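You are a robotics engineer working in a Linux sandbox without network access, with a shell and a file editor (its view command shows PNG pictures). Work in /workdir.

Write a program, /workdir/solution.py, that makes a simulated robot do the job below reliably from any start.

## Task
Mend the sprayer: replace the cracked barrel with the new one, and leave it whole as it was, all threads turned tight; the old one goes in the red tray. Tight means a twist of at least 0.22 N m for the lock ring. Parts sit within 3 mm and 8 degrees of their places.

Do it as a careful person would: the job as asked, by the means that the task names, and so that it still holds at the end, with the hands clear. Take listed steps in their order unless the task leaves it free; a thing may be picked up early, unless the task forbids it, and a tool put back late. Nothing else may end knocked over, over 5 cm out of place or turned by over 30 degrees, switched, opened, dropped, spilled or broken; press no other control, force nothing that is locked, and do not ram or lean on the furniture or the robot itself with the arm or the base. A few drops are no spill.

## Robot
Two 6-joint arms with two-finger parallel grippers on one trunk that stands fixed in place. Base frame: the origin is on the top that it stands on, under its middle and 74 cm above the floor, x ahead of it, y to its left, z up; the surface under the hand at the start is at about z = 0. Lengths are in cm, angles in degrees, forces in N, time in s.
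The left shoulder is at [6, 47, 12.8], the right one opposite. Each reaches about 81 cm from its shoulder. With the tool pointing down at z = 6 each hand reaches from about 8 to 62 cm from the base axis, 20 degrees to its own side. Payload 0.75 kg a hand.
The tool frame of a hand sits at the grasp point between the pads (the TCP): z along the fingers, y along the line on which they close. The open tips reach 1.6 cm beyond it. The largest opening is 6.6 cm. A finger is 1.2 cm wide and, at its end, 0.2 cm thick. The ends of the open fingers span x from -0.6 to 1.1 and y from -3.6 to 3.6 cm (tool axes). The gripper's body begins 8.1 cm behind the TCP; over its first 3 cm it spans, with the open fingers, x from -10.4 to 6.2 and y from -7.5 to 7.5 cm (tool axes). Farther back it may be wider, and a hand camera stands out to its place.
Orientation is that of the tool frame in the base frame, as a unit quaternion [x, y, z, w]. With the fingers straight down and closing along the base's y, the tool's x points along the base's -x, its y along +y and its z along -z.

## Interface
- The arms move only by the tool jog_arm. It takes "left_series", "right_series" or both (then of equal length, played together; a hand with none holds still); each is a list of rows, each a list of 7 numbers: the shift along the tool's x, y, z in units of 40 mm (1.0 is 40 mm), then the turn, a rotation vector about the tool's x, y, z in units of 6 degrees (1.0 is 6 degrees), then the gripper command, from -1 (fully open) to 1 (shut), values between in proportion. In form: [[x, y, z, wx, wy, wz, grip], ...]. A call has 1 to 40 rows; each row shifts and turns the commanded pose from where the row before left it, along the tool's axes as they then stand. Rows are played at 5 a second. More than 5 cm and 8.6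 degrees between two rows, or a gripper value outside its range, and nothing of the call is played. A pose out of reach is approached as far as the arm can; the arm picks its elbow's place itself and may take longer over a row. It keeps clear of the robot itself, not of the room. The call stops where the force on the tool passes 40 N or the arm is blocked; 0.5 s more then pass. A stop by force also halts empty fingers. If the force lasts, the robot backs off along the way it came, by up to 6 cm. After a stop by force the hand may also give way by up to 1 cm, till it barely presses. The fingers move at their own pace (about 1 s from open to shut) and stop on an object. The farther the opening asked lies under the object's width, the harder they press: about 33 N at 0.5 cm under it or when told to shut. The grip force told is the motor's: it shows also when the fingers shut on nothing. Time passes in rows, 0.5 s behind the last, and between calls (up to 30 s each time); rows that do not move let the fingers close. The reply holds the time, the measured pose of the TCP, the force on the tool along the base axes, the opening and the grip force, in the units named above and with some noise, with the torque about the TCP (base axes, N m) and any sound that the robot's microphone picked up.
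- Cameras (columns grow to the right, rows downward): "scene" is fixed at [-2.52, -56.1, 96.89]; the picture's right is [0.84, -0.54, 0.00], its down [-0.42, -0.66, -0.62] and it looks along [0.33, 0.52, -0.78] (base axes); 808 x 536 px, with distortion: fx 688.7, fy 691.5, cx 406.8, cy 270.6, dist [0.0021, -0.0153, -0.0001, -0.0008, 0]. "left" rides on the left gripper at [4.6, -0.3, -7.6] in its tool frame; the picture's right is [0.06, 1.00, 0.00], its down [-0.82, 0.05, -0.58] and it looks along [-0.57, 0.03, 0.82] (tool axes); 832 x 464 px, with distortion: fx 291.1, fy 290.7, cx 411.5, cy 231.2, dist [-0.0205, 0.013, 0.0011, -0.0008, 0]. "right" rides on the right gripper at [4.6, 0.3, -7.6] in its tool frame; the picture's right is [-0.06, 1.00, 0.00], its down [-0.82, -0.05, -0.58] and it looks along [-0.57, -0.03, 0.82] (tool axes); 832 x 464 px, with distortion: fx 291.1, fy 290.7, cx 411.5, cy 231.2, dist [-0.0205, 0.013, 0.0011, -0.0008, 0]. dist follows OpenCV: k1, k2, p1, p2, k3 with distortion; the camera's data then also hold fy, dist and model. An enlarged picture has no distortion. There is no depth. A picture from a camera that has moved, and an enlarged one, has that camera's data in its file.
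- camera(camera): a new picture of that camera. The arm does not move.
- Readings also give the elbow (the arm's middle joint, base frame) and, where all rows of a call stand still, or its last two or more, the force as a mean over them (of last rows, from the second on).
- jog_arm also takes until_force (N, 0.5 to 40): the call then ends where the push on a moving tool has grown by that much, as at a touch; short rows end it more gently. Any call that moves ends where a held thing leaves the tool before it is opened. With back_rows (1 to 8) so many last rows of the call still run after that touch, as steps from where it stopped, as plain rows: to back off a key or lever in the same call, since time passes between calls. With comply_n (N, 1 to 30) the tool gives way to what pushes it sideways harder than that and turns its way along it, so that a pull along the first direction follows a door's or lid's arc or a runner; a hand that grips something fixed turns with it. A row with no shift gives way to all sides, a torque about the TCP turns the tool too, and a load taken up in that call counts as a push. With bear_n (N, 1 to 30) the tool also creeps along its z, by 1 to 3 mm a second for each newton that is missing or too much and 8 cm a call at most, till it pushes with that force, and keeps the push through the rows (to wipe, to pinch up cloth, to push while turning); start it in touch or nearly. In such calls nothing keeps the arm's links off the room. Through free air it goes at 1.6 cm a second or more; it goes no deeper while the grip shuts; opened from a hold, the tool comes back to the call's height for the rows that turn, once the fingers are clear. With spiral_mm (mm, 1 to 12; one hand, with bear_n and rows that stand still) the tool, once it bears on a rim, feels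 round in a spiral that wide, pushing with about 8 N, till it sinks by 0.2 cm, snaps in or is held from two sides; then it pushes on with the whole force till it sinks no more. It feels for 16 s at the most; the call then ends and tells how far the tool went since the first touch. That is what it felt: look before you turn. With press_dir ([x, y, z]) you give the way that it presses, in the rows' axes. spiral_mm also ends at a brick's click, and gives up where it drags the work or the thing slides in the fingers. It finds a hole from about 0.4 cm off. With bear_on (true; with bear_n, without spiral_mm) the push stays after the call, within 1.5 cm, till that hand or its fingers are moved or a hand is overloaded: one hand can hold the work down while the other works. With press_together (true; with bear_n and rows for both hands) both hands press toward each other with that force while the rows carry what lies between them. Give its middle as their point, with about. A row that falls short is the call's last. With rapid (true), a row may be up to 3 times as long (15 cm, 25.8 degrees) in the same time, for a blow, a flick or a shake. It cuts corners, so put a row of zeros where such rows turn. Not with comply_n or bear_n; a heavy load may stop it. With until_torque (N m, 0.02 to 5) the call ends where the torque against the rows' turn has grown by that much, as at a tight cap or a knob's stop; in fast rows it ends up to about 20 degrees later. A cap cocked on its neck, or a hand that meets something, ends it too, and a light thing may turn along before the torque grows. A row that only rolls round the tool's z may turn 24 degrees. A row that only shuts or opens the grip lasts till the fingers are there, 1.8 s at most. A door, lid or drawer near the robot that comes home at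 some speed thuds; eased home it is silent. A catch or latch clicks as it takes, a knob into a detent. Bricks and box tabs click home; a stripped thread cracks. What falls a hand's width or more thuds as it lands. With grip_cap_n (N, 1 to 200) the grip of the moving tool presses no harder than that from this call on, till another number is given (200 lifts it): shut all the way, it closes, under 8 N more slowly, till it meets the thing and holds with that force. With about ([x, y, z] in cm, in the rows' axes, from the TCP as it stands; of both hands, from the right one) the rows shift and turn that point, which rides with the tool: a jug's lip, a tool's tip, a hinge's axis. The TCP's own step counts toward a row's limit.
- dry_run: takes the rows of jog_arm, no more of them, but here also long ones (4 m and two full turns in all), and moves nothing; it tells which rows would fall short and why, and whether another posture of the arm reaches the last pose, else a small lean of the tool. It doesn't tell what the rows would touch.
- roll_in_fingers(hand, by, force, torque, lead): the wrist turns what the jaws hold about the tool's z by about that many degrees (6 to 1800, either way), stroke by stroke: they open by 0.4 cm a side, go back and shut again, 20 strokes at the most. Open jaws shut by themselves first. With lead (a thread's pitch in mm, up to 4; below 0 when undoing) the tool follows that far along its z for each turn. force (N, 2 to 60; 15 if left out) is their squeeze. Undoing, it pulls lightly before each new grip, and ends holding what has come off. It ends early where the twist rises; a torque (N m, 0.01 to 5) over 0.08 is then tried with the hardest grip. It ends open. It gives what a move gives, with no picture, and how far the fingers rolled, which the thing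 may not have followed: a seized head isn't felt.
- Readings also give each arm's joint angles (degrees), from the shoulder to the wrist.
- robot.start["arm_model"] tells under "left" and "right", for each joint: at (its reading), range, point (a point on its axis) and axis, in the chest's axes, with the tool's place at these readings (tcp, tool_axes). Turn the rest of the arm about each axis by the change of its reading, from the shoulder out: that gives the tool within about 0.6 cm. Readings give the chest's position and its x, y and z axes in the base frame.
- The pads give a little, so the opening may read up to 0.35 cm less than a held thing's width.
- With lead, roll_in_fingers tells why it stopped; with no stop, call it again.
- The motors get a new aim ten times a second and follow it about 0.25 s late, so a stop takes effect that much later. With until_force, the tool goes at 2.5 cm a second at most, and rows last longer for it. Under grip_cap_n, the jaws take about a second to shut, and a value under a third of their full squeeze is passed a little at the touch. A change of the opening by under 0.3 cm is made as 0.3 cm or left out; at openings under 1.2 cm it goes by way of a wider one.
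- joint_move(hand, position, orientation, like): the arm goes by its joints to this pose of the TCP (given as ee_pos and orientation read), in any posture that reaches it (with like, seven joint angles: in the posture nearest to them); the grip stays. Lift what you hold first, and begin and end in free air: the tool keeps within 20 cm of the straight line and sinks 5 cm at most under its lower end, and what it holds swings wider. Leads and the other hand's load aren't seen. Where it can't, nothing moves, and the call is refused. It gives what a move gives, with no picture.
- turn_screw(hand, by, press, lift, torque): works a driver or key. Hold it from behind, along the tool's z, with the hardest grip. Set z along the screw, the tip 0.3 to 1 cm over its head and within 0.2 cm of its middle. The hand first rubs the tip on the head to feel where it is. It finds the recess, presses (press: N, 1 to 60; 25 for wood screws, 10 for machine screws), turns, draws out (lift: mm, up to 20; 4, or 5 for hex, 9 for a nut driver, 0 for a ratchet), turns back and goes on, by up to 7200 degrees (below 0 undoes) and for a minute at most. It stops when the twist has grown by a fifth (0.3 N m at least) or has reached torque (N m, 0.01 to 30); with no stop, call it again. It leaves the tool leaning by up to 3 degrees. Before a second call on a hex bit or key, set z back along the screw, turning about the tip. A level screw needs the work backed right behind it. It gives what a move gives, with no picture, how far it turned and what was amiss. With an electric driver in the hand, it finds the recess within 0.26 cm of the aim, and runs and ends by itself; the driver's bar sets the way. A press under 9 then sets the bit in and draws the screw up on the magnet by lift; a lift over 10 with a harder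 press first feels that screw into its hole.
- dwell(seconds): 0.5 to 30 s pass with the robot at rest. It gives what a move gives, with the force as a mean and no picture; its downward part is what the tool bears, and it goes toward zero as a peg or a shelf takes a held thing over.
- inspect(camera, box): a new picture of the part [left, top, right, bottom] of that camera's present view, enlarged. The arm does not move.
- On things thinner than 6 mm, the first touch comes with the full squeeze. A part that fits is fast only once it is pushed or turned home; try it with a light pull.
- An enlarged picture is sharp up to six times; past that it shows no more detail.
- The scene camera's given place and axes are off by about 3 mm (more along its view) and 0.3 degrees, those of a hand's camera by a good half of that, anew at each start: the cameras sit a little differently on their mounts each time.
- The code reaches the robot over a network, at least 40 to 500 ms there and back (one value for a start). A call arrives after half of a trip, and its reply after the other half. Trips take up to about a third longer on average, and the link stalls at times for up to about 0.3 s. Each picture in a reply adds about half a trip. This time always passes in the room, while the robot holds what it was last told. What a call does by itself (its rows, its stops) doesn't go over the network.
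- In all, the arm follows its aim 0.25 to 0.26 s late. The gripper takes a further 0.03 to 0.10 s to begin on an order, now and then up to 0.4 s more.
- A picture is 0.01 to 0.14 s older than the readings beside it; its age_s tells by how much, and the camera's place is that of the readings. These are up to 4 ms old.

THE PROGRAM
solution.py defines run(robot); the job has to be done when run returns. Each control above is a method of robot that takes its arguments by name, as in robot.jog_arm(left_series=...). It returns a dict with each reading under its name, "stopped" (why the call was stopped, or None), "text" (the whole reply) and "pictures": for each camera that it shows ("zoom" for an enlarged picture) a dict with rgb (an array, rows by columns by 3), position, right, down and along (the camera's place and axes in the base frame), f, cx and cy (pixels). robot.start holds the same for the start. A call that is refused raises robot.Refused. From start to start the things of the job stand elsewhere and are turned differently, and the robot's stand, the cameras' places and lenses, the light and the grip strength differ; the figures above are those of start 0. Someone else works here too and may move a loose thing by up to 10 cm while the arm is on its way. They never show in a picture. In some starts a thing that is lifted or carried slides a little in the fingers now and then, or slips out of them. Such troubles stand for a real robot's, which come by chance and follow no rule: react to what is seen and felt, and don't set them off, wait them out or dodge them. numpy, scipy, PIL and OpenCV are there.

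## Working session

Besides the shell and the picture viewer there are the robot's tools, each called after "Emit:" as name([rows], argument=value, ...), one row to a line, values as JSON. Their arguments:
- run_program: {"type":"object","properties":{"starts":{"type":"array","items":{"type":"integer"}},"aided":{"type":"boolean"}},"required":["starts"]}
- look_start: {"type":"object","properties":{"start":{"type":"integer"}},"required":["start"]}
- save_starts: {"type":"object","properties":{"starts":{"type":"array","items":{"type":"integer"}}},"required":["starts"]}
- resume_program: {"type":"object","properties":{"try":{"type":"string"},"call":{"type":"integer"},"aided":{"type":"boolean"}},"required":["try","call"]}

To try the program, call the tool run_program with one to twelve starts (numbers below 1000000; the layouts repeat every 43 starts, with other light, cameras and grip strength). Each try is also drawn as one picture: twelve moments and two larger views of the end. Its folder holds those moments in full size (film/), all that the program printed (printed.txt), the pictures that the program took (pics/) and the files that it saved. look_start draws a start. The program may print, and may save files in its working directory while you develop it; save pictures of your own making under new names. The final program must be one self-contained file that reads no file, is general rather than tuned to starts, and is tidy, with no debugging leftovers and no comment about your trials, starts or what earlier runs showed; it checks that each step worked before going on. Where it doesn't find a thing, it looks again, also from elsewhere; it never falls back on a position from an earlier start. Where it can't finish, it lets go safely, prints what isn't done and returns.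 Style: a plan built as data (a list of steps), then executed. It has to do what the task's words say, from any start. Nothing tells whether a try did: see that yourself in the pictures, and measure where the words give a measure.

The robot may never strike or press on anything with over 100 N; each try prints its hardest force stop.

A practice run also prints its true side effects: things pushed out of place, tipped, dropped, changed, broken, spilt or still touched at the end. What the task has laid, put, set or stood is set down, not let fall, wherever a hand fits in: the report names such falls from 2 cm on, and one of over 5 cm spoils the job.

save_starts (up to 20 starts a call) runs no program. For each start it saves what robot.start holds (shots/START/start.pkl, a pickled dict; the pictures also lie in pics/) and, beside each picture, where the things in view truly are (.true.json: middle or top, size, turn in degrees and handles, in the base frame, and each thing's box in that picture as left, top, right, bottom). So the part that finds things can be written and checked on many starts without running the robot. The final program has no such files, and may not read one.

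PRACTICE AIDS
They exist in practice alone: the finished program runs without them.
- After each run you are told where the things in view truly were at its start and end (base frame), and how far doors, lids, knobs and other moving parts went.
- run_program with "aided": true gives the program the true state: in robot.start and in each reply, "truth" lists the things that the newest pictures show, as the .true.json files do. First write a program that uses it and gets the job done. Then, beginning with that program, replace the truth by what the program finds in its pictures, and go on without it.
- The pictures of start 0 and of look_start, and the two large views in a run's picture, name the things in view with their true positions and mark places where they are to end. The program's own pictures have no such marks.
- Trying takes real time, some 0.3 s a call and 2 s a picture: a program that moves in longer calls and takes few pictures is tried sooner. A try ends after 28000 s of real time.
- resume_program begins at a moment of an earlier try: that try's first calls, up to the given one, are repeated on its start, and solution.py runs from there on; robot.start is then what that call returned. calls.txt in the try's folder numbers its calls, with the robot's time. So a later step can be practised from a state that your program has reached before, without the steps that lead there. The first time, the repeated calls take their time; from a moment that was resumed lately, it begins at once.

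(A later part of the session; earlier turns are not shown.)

```bash
cd /workdir; cat src/h_rig.py src/f_bench.py
```

```text
# ---------------------------------------------------------------- getting about and finding things

ROOMY = 3.0
SEARCH_SPOTS = [vec(x, y, 0) for x, y in ((28, 0), (28, -22), (28, 24), (12, -14), (12, 18), (44, -10), (44, 16),
                                          (28, 44), (28, -38), (20, 66))]


def as_it_rests(thing, pose):
    """A fitted pose, made plumb if the thing stands and level about its axis if it lies."""
    middle = pose(thing.middle)
    if 30 < pose.tilt < 150:
        R = spin(bearing(pose.axis)) @ turn([0, pose.tilt, 0])
    else:
        R = swing(pose.axis, UP * np.sign(pose.axis[2])) @ pose.R
    return Pose(middle - R @ thing.middle, R)


class Rig:
    """Both arms, the cameras and the bench. An arm that holds nothing waits at home while the other moves."""

    def __init__(self, robot):
        self.robot, self.bench = robot, Bench()
        readings = dict(robot.start)
        self.left, self.right = self.arms = [Arm(robot, side, readings) for side in ("left", "right")]

    @property
    def sprayer(self):
        return self.bench.places[SPRAYER]

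    def other(self, arm):
        return self.right if arm is self.left else self.left

    def gaps(self, arm, postures, but=(), opening=None):
        """For each posture and ball of the arm: the gap to what is known by shape, and to the rest."""
        balls = arm.balls(postures, opening)[:, :-4]
        centres, radii = balls[..., :3], balls[..., 3]
        known, other = self.bench.distances(centres, but), self.other(arm)
        if other not in but:
            theirs = other.balls(other.posture)[0]
            to_other = (cdist(centres.reshape(-1, 3), theirs[:, :3]) - theirs[:, 3]).min(axis=1)
            known = np.minimum(known, to_other.reshape(radii.shape))
        return known - radii, self.bench.room_at(centres) - radii

    def rate(self, arm, choices, but=(), opening=None):
        """How good each choice (a row of poses) is: about the room it leaves, in cm; -inf if it won't do.
        The fingers and their load may come close to the table and into what is only charted."""
        rows = [postures_for(arm.side, poses) for poses in choices]
        able = [k for k, postures in enumerate(rows) if postures is not None]
        ratings = np.full(len(choices), -np.inf)
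        if able:
            but = [*but] + [self.other(arm)] * (self.other(arm).load is None)
            postures = np.vstack([rows[k] for k in able])
            known, rest = self.gaps(arm, postures, but, opening)
            tips = known.shape[1] - len(PALM_BALLS) - 10
            room = np.minimum(np.minimum(known, rest)[:, tips:].min(axis=1), known[:, :tips].min(axis=1) + 1)
            room = np.where(room > 0.3, room.clip(0, ROOMY) + 0.3 * rest[:, :10].min(axis=1).clip(-2, 1), -np.inf)
            ratings[able] = (room.reshape(len(able), -1).min(axis=1)
                             - strain(arm.side, postures).reshape(len(able), -1).max(axis=1))
        return ratings

    def shortfall(self, arm, leg, ends):
        """By how much a leg of a route comes too near something.
        Near the route's ends it may be as tight as they are."""
        postures = np.vstack([ends, along_corners(leg)])
        tcp = links(arm.side, postures)[3]
        slack = 0.2 * cdist(tcp[:2], tcp)[..., None]
        return max(((gap[:2, None] + slack).min(axis=0).clip(None, ROOMY) - gap).max()
                   for gap in self.gaps(arm, postures))

    def route(self, arm, *ends):
        """The corners of a short way between two postures that keeps clear of things, or None."""
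        over = [lifted(arm.side, end, *how) for end in ends for how in itertools.product((14, 21, 28, 35), (0, 10, 20))]
        aloft = [np.r_[swung, -25, 90, wrist] for swung in (ends[0][0], ends[1][0], 0)
                 for wrist in (ends[0][3:], ends[1][3:], (0, 90, 0))]
        corners = np.vstack([ends, np.unique(np.round(over + aloft, 1), axis=0)])
        costs, tried = cdist(corners / JOINT_STEPS, corners / JOINT_STEPS) + 4, set()
        while True:
            total, onward = dijkstra(costs, indices=1, return_predecessors=True)
            if np.isinf(total[0]):
                return None
            way = [0]
            while way[-1] != 1:
                way.append(onward[way[-1]])
            untried = {tuple(sorted(leg)) for leg in zip(way, way[1:])} - tried
            if not untried:
                return corners[way]
            for a, b in untried:
                shortfall = self.shortfall(arm, corners[[a, b]], ends)
                costs[[a, b], [b, a]] += 30 * max(shortfall - 0.4, 0) if shortfall < ROOMY - 0.8 else np.inf
            tried |= untried

    def cross(self, arm, goal):
        """Go to a pose through free air."""
        end = posture_for(arm.side, goal)
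        corners = None if end is None else self.route(arm, arm.posture, end)
        if corners is None:
            raise Trouble(f"the {arm.side} arm finds no clear way to {goal.p.round(1)}")
        arm.follow(corners, BRISK if arm.load else FAST)
        if not arm.pose.is_near(goal, 4, 12):
            raise Trouble(f"the {arm.side} arm didn't get to {goal.p.round(1)}")

    def go_home(self, arm):
        home = Pose(arm.shoulder * (1, 1, 0) + (23, 0, 33), pointing(0))
        if not arm.pose.is_near(home, 6, 6):
            self.cross(arm, home)

    def stand_clear(self):
        for arm in self.arms:
            if arm.load is None:
                self.go_home(arm)

    def travel(self, arm, goal):
        if self.other(arm).load is None:
            self.go_home(self.other(arm))
        self.cross(arm, goal)

    def go_to_look(self, arm, thing, point, aside=0):
        """Bring the hand's camera to where it sees a point, from `aside` of the shoulder's bearing."""
        choices, drawbacks = [], []
        for swung, back, above in itertools.product((0, -25, 25, -50, 50), (12, 18, 24, 32), (0, 5, 10)):
            heading = bearing(point - arm.shoulder) + aside + swung
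            height = max(21, thing.height + 3) + above
            pose = Pose(point * (1, 1, 0) + spin(heading) @ (-back, 0, height), pointing(heading))
            eye = pose(CAMERA_PLACE)
            hidden = cast(self.bench.placed(thing) + [(TRUNK, Pose())], eye, unit(point - eye)[None])[0][0]
            choices.append([pose])
            drawbacks.append(abs(swung) / 50 + back / 12 + above / 10 + 3 * (hidden < length(point - eye)))
        ratings = self.rate(arm, choices) - drawbacks
        if np.isfinite(ratings.max()):
            self.travel(arm, choices[ratings.argmax()][0])
        return np.isfinite(ratings.max())

    def view(self, arm=None):
        """A new picture from a hand's camera, or from the scene camera."""
        name = arm.side if arm else "scene"
        picture = self.robot.camera(camera=name)["pictures"][name]
        view = arm.camera_view(picture) if arm else View(picture)
        for each in self.arms:
            balls = arm_balls(each.side, each.posture, each.read("grip_width"))[0] + (0, 0, 0, 0.6)
            view.block_by_balls(balls[-14:] if each is arm else balls)
        for hull, side in itertools.product(FINGER_HULLS if arm else (), (-1, 1)):
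            view.block_by_hull(arm.pose((hull + (0, arm.read("grip_width") / 2 + 0.1, 0)) * (1, side, 1)))
        return view

    def locate(self, view, thing, radius, wary=False):
        """Fit a thing within `radius` of where it was; if it isn't there, anywhere in the view.
        When `wary`, a find elsewhere counts only if it is close by, in full sight and clear."""
        def improve(fit, guesses, reach):
            for guess in guesses:
                if fit.merit < thing.convincing:
                    new = fit_outline(view, self.bench.shape(thing), guess, guess(thing.middle), freedom, reach, others)
                    fit = best([fit, self.bench.weigh(view, thing, new)])[0]
            return fit

        def polish(fit):
            return improve(fit, thing.second_guesses(fit.pose, view.pose.p), 0.1) if fit.quality > 0.4 else fit

        others = self.bench.placed(thing) + [(arm.load.shape, arm.load_pose) for arm in self.arms if arm.holds_part]
        pose, freedom = self.bench.places.get(thing), (radius, 0.3 + 0.1 * radius, 0.7 + 0.5 * radius, 6)
        near = polish(improve(improve(NO_FIT, thing.guesses(pose), radius), [pose], 0.5)) if pose else NO_FIT
        if near.merit > 0.65:
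            return near
        found = polish(self.bench.hunt(view, thing, 52 if wary else np.inf))
        return near if wary and min(found.merit, found.share) < 0.7 else best([near, found])[0]

    def sight(self, arm, thing, radius, least=0):
        """Look at a thing with a hand's camera and note its place. The sprayer, while it stands free,
        also shows the arm how it is off. Returns the view, or None if the thing isn't seen."""
        view, before = self.view(arm), self.bench.places.get(thing)
        fit = self.locate(view, thing, radius, wary=isinstance(thing, Part))
        if not fit or fit.quality < least:
            return None
        if thing is not SPRAYER:
            self.bench.note(thing, as_it_rests(thing, fit.pose))
        elif self.right.load is SPRAYER and self.right.grips(HANDLE_WIDTH):
            self.bench.note(thing, fit.pose)
        else:
            stayed = before and not arm.errors.any() and before.is_near(fit.pose, 4.5, 12)
            true, level = (before, 1.0) if stayed else (fit.pose, 20.0)
            middle = Pose(thing.middle)
            change = arm.learn(fit.pose @ middle, standing(*true(thing.middle)[:2], true.yaw) @ middle,
                               (level, level, 0.25, 0.7, 0.7, 1.2 * level))
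            view.pose = change @ view.pose
            self.bench.note(thing, as_it_rests(thing, change @ fit.pose))
        return view

    def watch(self, arm, thing, radius):
        """Sight a thing, and do so again if it has shifted: it may still be on the move."""
        for _ in range(4):
            before, view = self.bench.places.get(thing), self.sight(arm, thing, radius)
            if not view or before and length((self.bench.places[thing].p - before.p)[:2]) < 0.9:
                break
        return view

    def overlook(self, *things):
        """Chart the table from the scene camera, after noting where it shows these things."""
        view = self.view()
        for thing in things:
            fit = self.locate(view, thing, 3.0)
            if fit:
                self.bench.places[thing] = as_it_rests(thing, fit.pose)
        self.bench.chart(view, "scene")

    def looks_for(self, thing):
        """The points to look at for a thing, and from how far aside: where it last was,
        where the scene camera shows it, then all over."""
        def all_round(pose):
            return [(pose(thing.middle) * (1, 1, 0) + thing.middle, aside) for aside in (0, 50, -50) if pose]

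        last = self.bench.last_pose(thing)
        yield from all_round(last)
        self.stand_clear()
        self.overlook(thing)
        if self.bench.places.get(thing) is not last:
            yield from all_round(self.bench.places.get(thing))
        yield from itertools.product(SEARCH_SPOTS, (0,))
        yield from itertools.product(SEARCH_SPOTS, (60,))

    def find(self, thing, arms=None):
        """Get a close look at a thing, and return the view.
        If its place isn't known, only a convincing sight of it counts on the first round."""
        arms = arms or [arm for arm in self.arms if arm.load is None]
        for least in (0,) if thing in self.bench.places else (thing.convincing, 0):
            for point, aside in self.looks_for(thing):
                arm = min(arms, key=lambda arm: arm.reach_to(point) - 10 * (arm is self.left))
                view = self.go_to_look(arm, thing, point, aside) and self.sight(arm, thing, 4.0, least)
                if view:
                    self.bench.chart(view, "hand")
                    return view
        if isinstance(thing, Part):
            self.bench.lose(thing)
        raise Trouble(f"the {thing.name} is nowhere to be seen")


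# ---------------------------------------------------------------- what is known of the table

CORNER = vec(-10, -75, 0)
GRID = CORNER + np.stack(np.meshgrid(np.arange(86), np.arange(151), [0], indexing="ij"), axis=-1)[:, :, 0]
GRID_X, GRID_Y = GRID[..., 0], GRID[..., 1]
TABLE_TOP = (GRID_X > -7) & (GRID_X < 61) & (GRID_Y > -68)
UNSEEN, BARE, CLUTTER, WHITE = range(4)
GROUND_HEIGHTS = vec(2.5, 0.0, 4.4, 9.0)
LEAFLET_SLOPE, LEAFLET_HEIGHT, HEADROOM, SHELF_HEIGHT = 1.8, 27.5, 42, 51


def cells(points):
    """Indices of the grid cells under some points."""
    at = np.rint(np.asarray(points)[..., :2] - CORNER[:2]).astype(int)
    return at[..., 0].clip(0, GRID.shape[0] - 1), at[..., 1].clip(0, GRID.shape[1] - 1)


def covers(placed, view, points):
    """Which points are, in a view, in line with one of some placed shapes."""
    depths = cast(placed, view.pose.p, unit(points - view.pose.p).reshape(-1, 3))[0]
    return np.isfinite(depths).reshape(points.shape[:-1])


def shows_paint(tones, shown, name):
    """Which cells have about the tones of a paint, counted from those of the table round them."""
    plain = (shown & (np.linalg.norm(tones, axis=2) < 0.13)).astype(np.float32)
    tones = tones - cv2.blur(tones * plain[..., None], (17, 17)) / (cv2.blur(plain, (17, 17))[..., None] + 0.02)
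    paint = vec(*PAINTS[name])
    return ((np.linalg.norm((tones - paint) * (0.7, 1, 1), axis=2) < 0.1 + 0.35 * length(paint))
            & (tones @ paint > 0.3 * paint @ paint))


def ground_in(view, table):
    """What a view shows at each cell, given the table's tones."""
    bright, red, blue = np.moveaxis(cv2.medianBlur(view.sample(view.project(GRID)) - table, 3), -1, 0)
    tint = np.hypot(red, blue)
    white = (tint < 0.25) & (bright > 0.02) & (bright + 2 * red > 0.11)
    bare = (tint < 0.06) & (bright > -0.3) & ~white
    return np.where(ndimage.binary_opening(~bare, np.ones((2, 2))), np.where(white, WHITE, CLUTTER), BARE)


def best(fits, count=1):
    return sorted(fits, key=lambda fit: -fit.merit)[:count]


class Bench:
    """The places of the things of the job, the heights of the parts `fitted` in the sprayer, where `lost`
    parts last were, and a map of whatever else is on the table. Behind `back` (an x for each y
    of the grid), past the things and most of the bare table, leaflets may lean and shelves may hang."""

    def __init__(self):
        self.places, self.lost = {}, {}
        self.fitted = {part: part.seat for part in ASSEMBLED}
        self.charts = {"scene": np.zeros(GRID_X.shape, int), "hand": np.zeros(GRID_X.shape, int)}
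        self.back = np.full(GRID.shape[1], 35.0)
        self.redraw()

    def shape(self, thing):
        if thing is not SPRAYER:
            return thing.shape
        return SPRAYER.shape + [solid.raised(height) for part, height in self.fitted.items() for solid in part.shape]

    def placed(self, *but):
        return [(self.shape(thing), pose) for thing, pose in self.places.items() if thing not in but]

    def note(self, thing, pose):
        """A large thing shows how deep the table is; a part may stand in a gap between leaflets."""
        self.places[thing] = pose
        self.lost.pop(thing, None)
        x, y, _ = pose(thing.middle)
        far = (x + thing.radius + 2.5) * (np.abs(GRID_Y[0] - y) < (9 if isinstance(thing, Part) else np.inf))
        if (far > self.back + 0.5).any():
            self.back = np.maximum(self.back, far)
            self.redraw()

    def lose(self, part):
        if part in self.places:
            self.lost.setdefault(part, self.places.pop(part))

    def last_pose(self, thing):
        return self.lost.get(thing) or self.places.get(thing)

    def weigh(self, view, thing, fit):
        """Take from a fit's merit what speaks against it: a part that floats or is sunk in the table,
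        and any thing that is far from where it last was, or is turned over."""
        middle, before, doubt = fit.pose(thing.middle), self.last_pose(thing), 0.0
        if isinstance(thing, Part):
            distance = length(middle - view.pose.p)
            doubt += ((middle[2] - thing.level(fit.pose.tilt) + 0.005 * distance) / (0.3 + 0.09 * distance)) ** 2
        if before:
            doubt += min(0.009 * length((middle - before(thing.middle))[:2]), 0.2)
            doubt += 0.05 * (angle_between(fit.pose.axis, before.axis) > 45)
        fit.merit *= np.exp(-doubt)
        return fit

    def open_ground(self, view):
        """The cells that a view shows from high enough, with no known thing before them."""
        covered = ndimage.binary_dilation(covers(self.placed() + [(TRUNK, Pose())], view, GRID), np.ones((3, 3)), 2)
        return view.shows(GRID) & (unit(GRID - view.pose.p)[..., 2] < -0.45) & ~covered

    def table_tone(self, view):
        """The tones of the bare table in a view, or None if too little of it shows."""
        middle = self.open_ground(view) & TABLE_TOP & (GRID_X < self.back) & (GRID_Y > -30)
        return np.median(view.sample(view.project(GRID))[middle], axis=0) if middle.sum() > 80 else None

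    def chart(self, view, source):
        table = self.table_tone(view)
        if table is not None:
            seen = self.open_ground(view)
            self.charts[source][seen] = ground_in(view, table)[seen]
            self.redraw()

    def redraw(self):
        self.ground = np.where(self.charts["scene"] != UNSEEN, self.charts["scene"], self.charts["hand"])
        wide_bare = ndimage.binary_opening(self.ground == BARE, np.ones((5, 5))) & TABLE_TOP
        depths = (wide_bare * GRID_X).max(axis=0)[np.abs(GRID_Y[0] - 10) < 30]
        self.back = np.maximum(self.back, np.percentile(depths, 25) - 4)
        self.ground[(self.ground == WHITE) & (GRID_X > self.back)] = CLUTTER
        leaflets = (LEAFLET_SLOPE * (GRID_X - self.back)).clip(0, LEAFLET_HEIGHT)
        heights = np.maximum(GROUND_HEIGHTS[self.ground], leaflets)
        heights[~TABLE_TOP & (GRID_X > 0)] = HEADROOM
        self.room = ndimage.distance_transform_edt(np.arange(HEADROOM) + 0.5 > heights[..., None]) - 0.5
        usable = TABLE_TOP & (GRID_X <= self.back)
        self.bare_within = ndimage.distance_transform_edt(usable & (self.ground == BARE))
        self.free_within = ndimage.distance_transform_edt(usable & (self.ground <= BARE))

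    def distances(self, points, but=()):
        """How far each point is from the known things and the robot's trunk."""
        flat = points.reshape(-1, 3)
        each = [distance_to(shape, pose, flat) for shape, pose in self.placed(*but) + [(TRUNK, Pose())]]
        return np.min(each, axis=0).reshape(points.shape[:-1])

    def room_at(self, points):
        """How far each point is from the table, from a shelf and from what is only charted."""
        indices = np.moveaxis(points - CORNER - 0.5 * UP, -1, 0)
        charted = ndimage.map_coordinates(self.room, indices, order=1, mode="nearest")
        shelf_edge = vec(min(self.back.min() + 2, 50), SHELF_HEIGHT)
        shelf = np.linalg.norm((shelf_edge - points[..., ::2]).clip(0), axis=-1)
        return np.min([charted, shelf, points[..., 2]], axis=0)

    def hunt(self, view, thing, within):
        """Search a view for a thing, so far from the camera: where its colour shows, in every way that it can rest."""
        shape, others, table = self.shape(thing), self.placed(thing), self.table_tone(view)
        if table is None:
            return NO_FIT

        def trial(pose):
            edges = Edges(view, shape, pose, others, step=0.6)
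            if len(edges) < 10:
                return Fit(pose)
            quality = edges.best_shift(view, 4.0 * view.scale(pose(thing.middle)))[1]
            return self.weigh(view, thing, Fit(pose, quality, edges.share))

        fits, area = [NO_FIT], TABLE_TOP & (GRID_X < 54) & (np.linalg.norm(GRID - view.pose.p, axis=2) < within)
        if isinstance(thing, Part):  # a leaflet shows parts too, but with no table round them
            area &= ndimage.uniform_filter(1.0 * (self.open_ground(view) & (ground_in(view, table) != BARE)), 13) < 0.68
        for height in {thing.ways_to_rest(0, 0)[k](thing.middle)[2] for k in (0, -1)}:
            points = GRID + height * UP
            shown = view.shows(points) & ~covers([(TRUNK, Pose())], view, points)
            alike = shown & shows_paint(view.sample(view.project(points)) - table, shown, thing.paint)
            mass = cv2.GaussianBlur(1.0 * (alike & area), (0, 0), 2.0) - 1e-5 * np.hypot(GRID_X - 30.1, GRID_Y - 0.3)
            peaks = (mass == ndimage.maximum_filter(mass, 5)) & (mass > 0.07)
            choices = [[pose for pose in thing.ways_to_rest(*spot[:2]) if abs(pose(thing.middle)[2] - height) < 0.1]
                       for spot in GRID[peaks][np.argsort(-mass[peaks])[:30]]]
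            choices.sort(key=lambda poses: -max(trial(pose).merit for pose in poses[::5]))
            for start in best([trial(pose) for poses in choices[:6] for pose in poses], 6):
                fit = fit_outline(view, shape, start.pose, start.pose(thing.middle), (4, 0.4, 1.5, 15), 4.0, others)
                covered = shown & covers([(shape, fit.pose)], view, points)
                if (alike & covered).sum() > 0.12 * covered.sum():
                    fits.append(self.weigh(view, thing, fit))
        return best(fits)[0]
```

```bash
cd /workdir; cat src/i_handling.py src/j_sprayer.py
```

```text
# ---------------------------------------------------------------- picking up and setting down

HANDY = 2.5  # the most awkwardness of a spot where a part is left to wait
HANDLE_OPENING = 5.0


def comings(tool):
    """The poses that the hand passes as it comes to a part on the table and leaves."""
    return [tool.backed(7), tool, tool.raised(6)]


def opening_for(part):
    return min(OPEN, part.width + 3.0)


def can_stand(hold):
    return hold.axis[2] < -0.1


def best_way(ways):
    return max(ways, key=lambda way: way[0], default=(-np.inf, None))


class Handling(Rig):
    """Carrying the round parts, with the fingers always closing along the part's own y."""

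    work_place = None

    def grasps(self, arm, part, leans):
        """The best way to take a part from the table at each lean: (rating, the part's pose, grasp)."""
        ways = []
        askew = [(90, roll) for roll in (25, -25, 155, -155) if 90 in leans]
        for lean, roll in [*itertools.product(leans, (0, 180)), *askew]:
            grasp = part.grasp(lean, roll)
            angles = [angle for angle in range(-180, 180, 15) if lean or not roll]
            places = [self.bench.places[part].turned(angle) for angle in angles]
            able = [k for k, place in enumerate(places) if abs(place.R[2, 1]) < 0.1 and (place @ grasp).axis[2] < -0.2]
            tools = [places[k] @ grasp for k in able]
            ratings = self.rate(arm, [comings(tool) for tool in tools], [part], opening_for(part))
            ratings += [0.6 * (angles[k] == 0) - lean / 100 - bool(roll % 180) for k in able]
            ratings -= [2 * sum(tool.is_near(miss, 3, 28) for miss in arm.misses) for tool in tools]
            if able and np.isfinite(ratings.max()):
                ways.append((ratings.max(), places[able[ratings.argmax()]], grasp))
        return sorted(ways, key=lambda way: -way[0])

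    def awkwardness(self, part, spots):
        """How ill some spots on the table suit a part that is to wait for the left hand."""
        reach = self.left.reach_to(spots)
        work, sprayer = (np.linalg.norm((spots - pose.p)[:, :2], axis=1) for pose in (self.work_place, self.sprayer))
        crowd = np.minimum(self.bench.distances(spots + 9 * UP, [part]), self.bench.distances(spots, [part]) + 3)
        return (0.03 * work + 0.25 * (reach - 46).clip(0) + 0.25 * (25 - reach).clip(0)
                + 0.25 * (18 - np.minimum(work, sprayer)).clip(0) + 0.25 * (11 - crowd).clip(0)
                + 0.08 * (10 - spots[:, 0]).clip(0))

    def ways_down(self, arm, part, hold, places, costs, into=None):
        """The best of some poses to set a part down in: (rating, pose)."""
        tools = [place @ hold.inverse() for place in places]
        ratings = self.rate(arm, [comings(tool) for tool in tools], [part, into], opening_for(part)) - costs
        return ratings.max(), places[ratings.argmax()]

    def parking(self, arm, part, hold, haste=0.0):
        """Where on the bare table an arm can best leave a part: (rating, pose). It is left upright if the
        fingers came from its top end, else lying so that they can. `haste` is the cost of a centimetre's way."""
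        spots = GRID[::2, ::2].reshape(-1, 3)
        bare = self.bench.bare_within[cells(spots)]
        able = (bare > part.radius + 1) & (self.bench.distances(spots, [part]) > part.radius + 3)
        able &= arm.reach_to(spots) < 57 + 20 * length(hold.axis[:2])
        spots = spots[able]
        awkwardness = self.awkwardness(part, spots)
        costs = awkwardness + (awkwardness > 0.9 * HANDY) + 0.3 * (part.radius + 4 - bare[able]).clip(0)
        costs += haste * np.linalg.norm((spots - arm.pose.p)[:, :2], axis=1)
        tilt = 0 if can_stand(hold) else 90
        order = np.argsort(costs)[:400]
        for some in (order[first:first + 20] for first in range(0, len(order), 20)):
            places = [part.resting(*spot[:2], tilt, yaw) for spot in spots[some] for yaw in range(0, 360, 30)]
            drawbacks = costs[some].repeat(12)
            if tilt:
                next_takes = [comings(place @ part.grasp(55)) for place in places]
                drawbacks += ROOMY - self.rate(arm, next_takes, [part], opening_for(part))
            way = self.ways_down(arm, part, hold, places, drawbacks)
            if np.isfinite(way[0]):
                return way
        return -np.inf, None

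    def close_on(self, arm, part, grasp):
        arm.shut(part.squeeze)
        if arm.read("grip_width") > part.width + 0.3 and grasp.axis[2] < -0.8:
            arm.open(opening_for(part))
            arm.settle(arm.pose.raised(0.35), 0.15)
            arm.shut(part.squeeze)
        if not arm.grips(part.width):
            raise Trouble(f"the fingers didn't close on the {part.name}")
        arm.hold = part.hold_after(grasp)

    def pick_up(self, arm, part, place, grasp):
        self.bench.places[part] = place
        arm.opening = opening_for(part)
        arm.misses.append(place @ grasp)
        self.travel(arm, (place @ grasp).backed(7))
        for radius, back in ((3.0, 3.2), (0.8, 0.0)):
            if not self.watch(arm, part, radius):
                self.bench.lose(part)
            seen = self.bench.places.get(part)
            if not seen or length(seen.p - place.p) > 4 or angle_between(seen.axis, place.axis) > 25:
                raise Trouble(f"the {part.name} isn't where it was")
            place = self.bench.places[part] = Pose(seen.p, swing(place.axis, seen.axis) @ place.R)
            goal = (place @ grasp).backed(back)
            arm.move(goal.backed(1.0))
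            arm.settle(goal, 0.2 + 0.1 * back)
        self.close_on(arm, part, grasp)
        self.bench.places.pop(part)
        arm.misses.pop()
        arm.load = part
        arm.move(arm.pose.raised(4))

    def way_to_take(self, part, destination):
        """The arm, the part's pose and the grasp that best suit `destination`, which rates an arm
        and its hold as `parking` does; None if there are none. Grasps that can stand the part up come first."""
        for leans in ([lean for lean in part.holds if lean < 90], [lean for lean in part.holds if lean >= 90]):
            rating, way = best_way([
                (rating + destination(arm, part, part.hold_after(grasp))[0] - 5 * bool(arm.load), (arm, place, grasp))
                for arm in self.arms for rating, place, grasp in self.grasps(arm, part, leans)[:5]])
            if np.isfinite(rating):
                return way
        return None

    def check_hold(self, arm, view, free=True):
        """See how the load now sits in the fingers: it may have slid between them or, if it hangs free, swung."""
        if not arm.holds_part:
            raise Trouble(f"the {arm.load.name} has slipped")
        fits, step = [], 4 + 25 / arm.load.height
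        for drop, swung in itertools.product((0, 0.9), (0, step, -step, 2 * step, -2 * step) if free else (0,)):
            guess = (arm.pose @ Pose(PAD, turn([0, swung, 0])) @ Pose(-PAD) @ arm.hold).raised(-drop)
            fits.append(fit_outline(view, arm.load.shape, guess, arm.pose(PAD), (0.3, 0.35, 4 if free else 1, 0.1), 0.8,
                                    self.bench.placed()))
            if fits[0].quality > 0.85:
                break
        fit = max(fits, key=lambda fit: fit.support - 0.6 * angle_between(fit.pose.axis, arm.load_pose.axis))
        if fit:
            arm.hold = arm.pose.inverse() @ fit.pose

    def set_down(self, arm, place):
        """Lower the load, from over its place, till it rests there, and leave it."""
        part = arm.load
        arm.settle((place @ arm.hold.inverse()).raised(1.3), 0.4)
        arm.creep(-UP, 3.0, 3.0)
        over = arm.load_pose.p[2] - place.p[2]
        if abs(over) > 1.2:  # it may have slid in the fingers, or have landed on something
            arm.hold = arm.pose.inverse() @ arm.load_pose.raised(-over)
        if over > 1.2 or not arm.holds_part:
            raise Trouble(f"the {part.name} didn't come to rest")
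        self.bench.places[part] = as_it_rests(part, arm.load_pose)
        arm.load = None
        arm.open(opening_for(part))
        arm.move(arm.pose.backed(6))
        if not self.sight(arm, part, 1.5):
            self.bench.lose(part)

    def park(self, arm, haste=0.0):
        place = self.parking(arm, arm.load, arm.hold, haste)[1]
        if place is None:
            raise Trouble(f"there is no room to set the {arm.load.name} down")
        self.travel(arm, (place @ arm.hold.inverse()).raised(4))
        self.check_hold(arm, self.view(arm))
        self.set_down(arm, place)


# ---------------------------------------------------------------- holding the sprayer

HANDLE_GRASPS = [Pose(HANDLE_BAR, pointing(180 + aside, pitch)).backed(0.2)
                 for aside in range(-75, 76, 15) for pitch in (15, 25, 40, 50)]
# What the right hand has to keep out of: the sprayer but for its bar and, at work, the left hand turning over it.
AT_REST = BODY + HANDLE[:2] + lathe("black", (15, 3.5), (22.5, 3.5))
AT_WORK = AT_REST + lathe("black", (15, 3.5), (22.5, 7.0), (22.5, 11.0), (45, 11.0))


def on_table(pose):
    return standing(*pose.p[:2], pose.yaw)


class Holding(Handling):
    """The right hand slides the sprayer to where the left can work on it from above, and steadies it."""

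    first_place = steadying = None  # where the sprayer stood, and the right hand's pose as it steadies it
    grip = None  # which of the grasps it has on the handle

    @property
    def ignored(self):
        """The first work place is chosen before the new barrel is moved out of the way."""
        return [SPRAYER] if self.work_place else [SPRAYER, NEW_BARREL]

    def survey(self):
        self.stand_clear()
        self.overlook(SPRAYER, TRAY, NEW_BARREL)
        for arm in (self.right, self.left):
            self.find(SPRAYER, [arm])
        self.find(TRAY, [self.left])
        self.find(NEW_BARREL)
        self.overlook()

    def scraping(self, targets):
        """By how much the sprayer would come too near something on its straight way to each target."""
        start = self.sprayer.p * (1, 1, 0)
        way = start + np.linspace(0, 1, 16)[:, None, None] * (targets - start)
        room = np.minimum(self.bench.free_within[cells(way)] + 0.5,
                          self.bench.distances(way + UP, self.ignored)) - SPRAYER.radius
        wanted = np.minimum(2.0, room[0] + 0.2 * np.linalg.norm(way - start, axis=2))
        return (wanted - room).max(axis=0).clip(0)

    def rate_handle_grasps(self, start, target, keep_out):
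        """How well each grasp suits a slide of the sprayer from one place to another."""
        arm, way = self.right, [start.toward(target, share) for share in np.linspace(0, 1, 5)]
        rows = [[(start @ grasp).backed(7)] + [place @ grasp for place in way] for grasp in HANDLE_GRASPS]
        ratings = self.rate(arm, rows, self.ignored, HANDLE_OPENING)
        for k in np.flatnonzero(np.isfinite(ratings)):
            balls = arm.balls(postures_for(arm.side, rows[k])[-1], HANDLE_OPENING)[0]
            gaps = distance_to(keep_out, target, balls[:, :3]) - balls[:, 3]
            room = min(gaps[:10].min() + 1.5, gaps[10:].min())
            ratings[k] += (min(room, ROOMY) - ROOMY if room > 1 else -np.inf) - abs(HANDLE_GRASPS[k].axis[1])
        return ratings

    def rate_work_place(self, place):
        """The grip that slides the sprayer there had best be one that can steady it, too."""
        def rating(start, keep_out):
            return self.rate_handle_grasps(start, place, keep_out).max()

        direct = rating(self.sprayer, AT_WORK)
        return direct if np.isfinite(direct) else min(rating(self.sprayer, AT_REST), rating(place, AT_WORK)) - 2

    def choose_work_place(self, away_from=None):
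        spots = np.vstack([self.sprayer.p * (1, 1, 0), GRID[::2, ::2].reshape(-1, 3)])
        reach = self.left.reach_to(spots)
        headroom = np.minimum(self.bench.distances(spots + 27 * UP, [SPRAYER]), self.bench.room_at(spots + 27 * UP))
        spots = spots[(reach > 28) & (reach < 45.5) & (headroom > 13)]
        costs = (0.1 * np.linalg.norm(spots - self.sprayer.p, axis=1) + 2 * self.scraping(spots)
                 + 0.4 * (self.left.reach_to(spots) - 41).clip(0))
        if away_from:
            costs += 0.6 * (20 - distance_to(away_from.shape, self.bench.places[away_from], spots)).clip(0)
        cases = [(cost + abs(turned) / 30, *spot[:2], self.sprayer.yaw + turned)
                 for cost, spot in zip(costs, spots) for turned in (0, -35, 35, -70, 70)]
        ways = []
        for cost, *place in sorted(cases)[:300]:
            if best_way(ways)[0] > ROOMY - 1 - cost:
                break
            ways.append((self.rate_work_place(standing(*place)) - cost, standing(*place)))
        if not np.isfinite(best_way(ways)[0]):
            raise Trouble("there is no place where both hands reach the sprayer")
        self.work_place = best_way(ways)[1]

    def grip_handle(self):
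        self.right.shut(200)
        if not self.right.grips(HANDLE_WIDTH):
            raise Trouble("the fingers didn't close on the sprayer's handle")
        self.right.load, self.steadying = SPRAYER, self.right.pose

    def slide(self, target):
        arm, start = self.right, on_table(self.sprayer)
        grasp = start.inverse() @ arm.pose
        legs = int(np.divide(start.gap(target), (5, 15)).max()) + 1
        for share in np.arange(1, legs + 1) / legs:
            arm.move(start.toward(target, share) @ grasp)
            self.bench.places[SPRAYER], self.steadying = on_table(arm.pose @ grasp.inverse()), arm.pose
            if not arm.grips(HANDLE_WIDTH):
                raise Trouble("the sprayer's handle has slipped")

    def sight_sprayer(self, radius):
        view = self.sight(self.left, SPRAYER, radius)
        if not view:
            raise Trouble("the left hand's camera doesn't find the sprayer")
        return view

    def stand_afresh(self):
        """Let the sprayer come to rest on its foot under the left hand's camera, and grip it as it stands."""
        self.right.open(HANDLE_OPENING)
        self.sight_sprayer(3.0)
        self.grip_handle()

    def take_handle(self, ratings):
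        """Grip the handle by the grasp that is rated best."""
        if not np.isfinite(ratings.max()):
            raise Trouble("the right hand doesn't get to the sprayer's handle")
        self.grip = ratings.argmax()
        arm, planned, grasp = self.right, self.sprayer, HANDLE_GRASPS[self.grip]
        arm.opening = HANDLE_OPENING
        self.travel(arm, (planned @ grasp).backed(7))
        if not self.watch(arm, SPRAYER, 3.0) or not self.sprayer.is_near(planned, 3.0, 15):
            raise Trouble("the sprayer isn't where it was")
        self.first_place = self.first_place or on_table(self.sprayer)
        arm.move((self.sprayer @ grasp).backed(2.5))
        arm.settle(self.sprayer @ grasp, 0.2)
        self.grip_handle()

    def let_go_of_sprayer(self):
        if self.right.load is SPRAYER:
            self.right.load = None
            self.right.open(HANDLE_OPENING)
            self.right.move(self.right.pose.backed(7))

    def shift_sprayer(self, target):
        """Slide it to a place and leave it there. The handle is taken anew unless the present grip will do."""
        ratings = self.rate_handle_grasps(self.sprayer, target, AT_REST)
        if self.right.load is not SPRAYER or ratings[self.grip] < ratings.max() - 4:
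            self.let_go_of_sprayer()
            self.take_handle(ratings)
        self.slide(target)
        self.let_go_of_sprayer()

    def hold_sprayer(self, away_from=None):
        if self.right.load is SPRAYER:
            return
        self.go_home(self.left)
        self.overlook()
        self.choose_work_place(away_from)
        if not np.isfinite(self.rate_handle_grasps(self.sprayer, self.work_place, AT_WORK).max()):
            self.shift_sprayer(self.work_place)
            self.find(SPRAYER, [self.right])
        self.take_handle(self.rate_handle_grasps(self.sprayer, self.work_place, AT_WORK))
        self.slide(self.work_place)
        self.go_to_look(self.left, SPRAYER, self.sprayer(SPRAYER.middle))
        self.stand_afresh()
        if self.left.reach_to(self.sprayer.p) > 47:
            self.let_go_of_sprayer()
            raise Trouble("the sprayer didn't come along")

    def take_for(self, part, destination):
        """Pick a part up for a destination, first getting the right hand and the sprayer out of the way
        if that is needed. Returns the arm that has it."""
        way = self.way_to_take(part, destination)
        if not way and self.right.load is SPRAYER:
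            self.let_go_of_sprayer()
            way = self.way_to_take(part, destination)
        if not way and distance_to(part.shape, self.bench.places[part], self.sprayer.p[None])[0] < 18:
            self.hold_sprayer(away_from=part)
            self.let_go_of_sprayer()
            way = self.way_to_take(part, destination)
        if not way:
            self.bench.lose(part)
            raise Trouble(f"the {part.name} is out of the hands' reach")
        arm, place, grasp = way
        if arm is self.right:
            self.let_go_of_sprayer()
        self.pick_up(arm, part, place, grasp)
        return arm

    def is_at_hand(self, part):
        place = self.bench.places[part]
        return (place.tilt < 10 and bool(self.grasps(self.left, part, [0]))
                and (self.right.load is SPRAYER or self.awkwardness(part, place.p[None])[0] < HANDY))

    def bring(self, part):
        """Get a part to stand upright where the left hand can take it from above. That may take
        the right hand first, or laying it on its side if it is upside down."""
        for _ in range(5):
            if part not in self.bench.places:
                self.find(part)
            if self.is_at_hand(part):
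                return
            self.park(self.take_for(part, self.parking))
        raise Trouble(f"the {part.name} doesn't get within the left hand's reach")

    def put_sprayer_back(self):
        """Slide it to where it stood, or as far as that way is still free."""
        self.go_home(self.left)
        self.overlook(TRAY)
        way = [on_table(self.sprayer).toward(self.first_place, share) for share in np.linspace(0, 1, 20)]
        room = self.bench.distances(np.array([place.p for place in way]) + UP, [SPRAYER])
        blocked = np.flatnonzero(room < min(room[0], SPRAYER.radius) - 1)
        target = way[max(blocked[0] - 4, 0) if len(blocked) else -1]
        if not self.sprayer.is_near(target, 2.0, 8):
            self.shift_sprayer(target)
        self.let_go_of_sprayer()
        self.find(SPRAYER, [self.right])
        if not self.sprayer.is_near(target, 3.0, 18):
            raise Trouble("the sprayer isn't back in its place")
```

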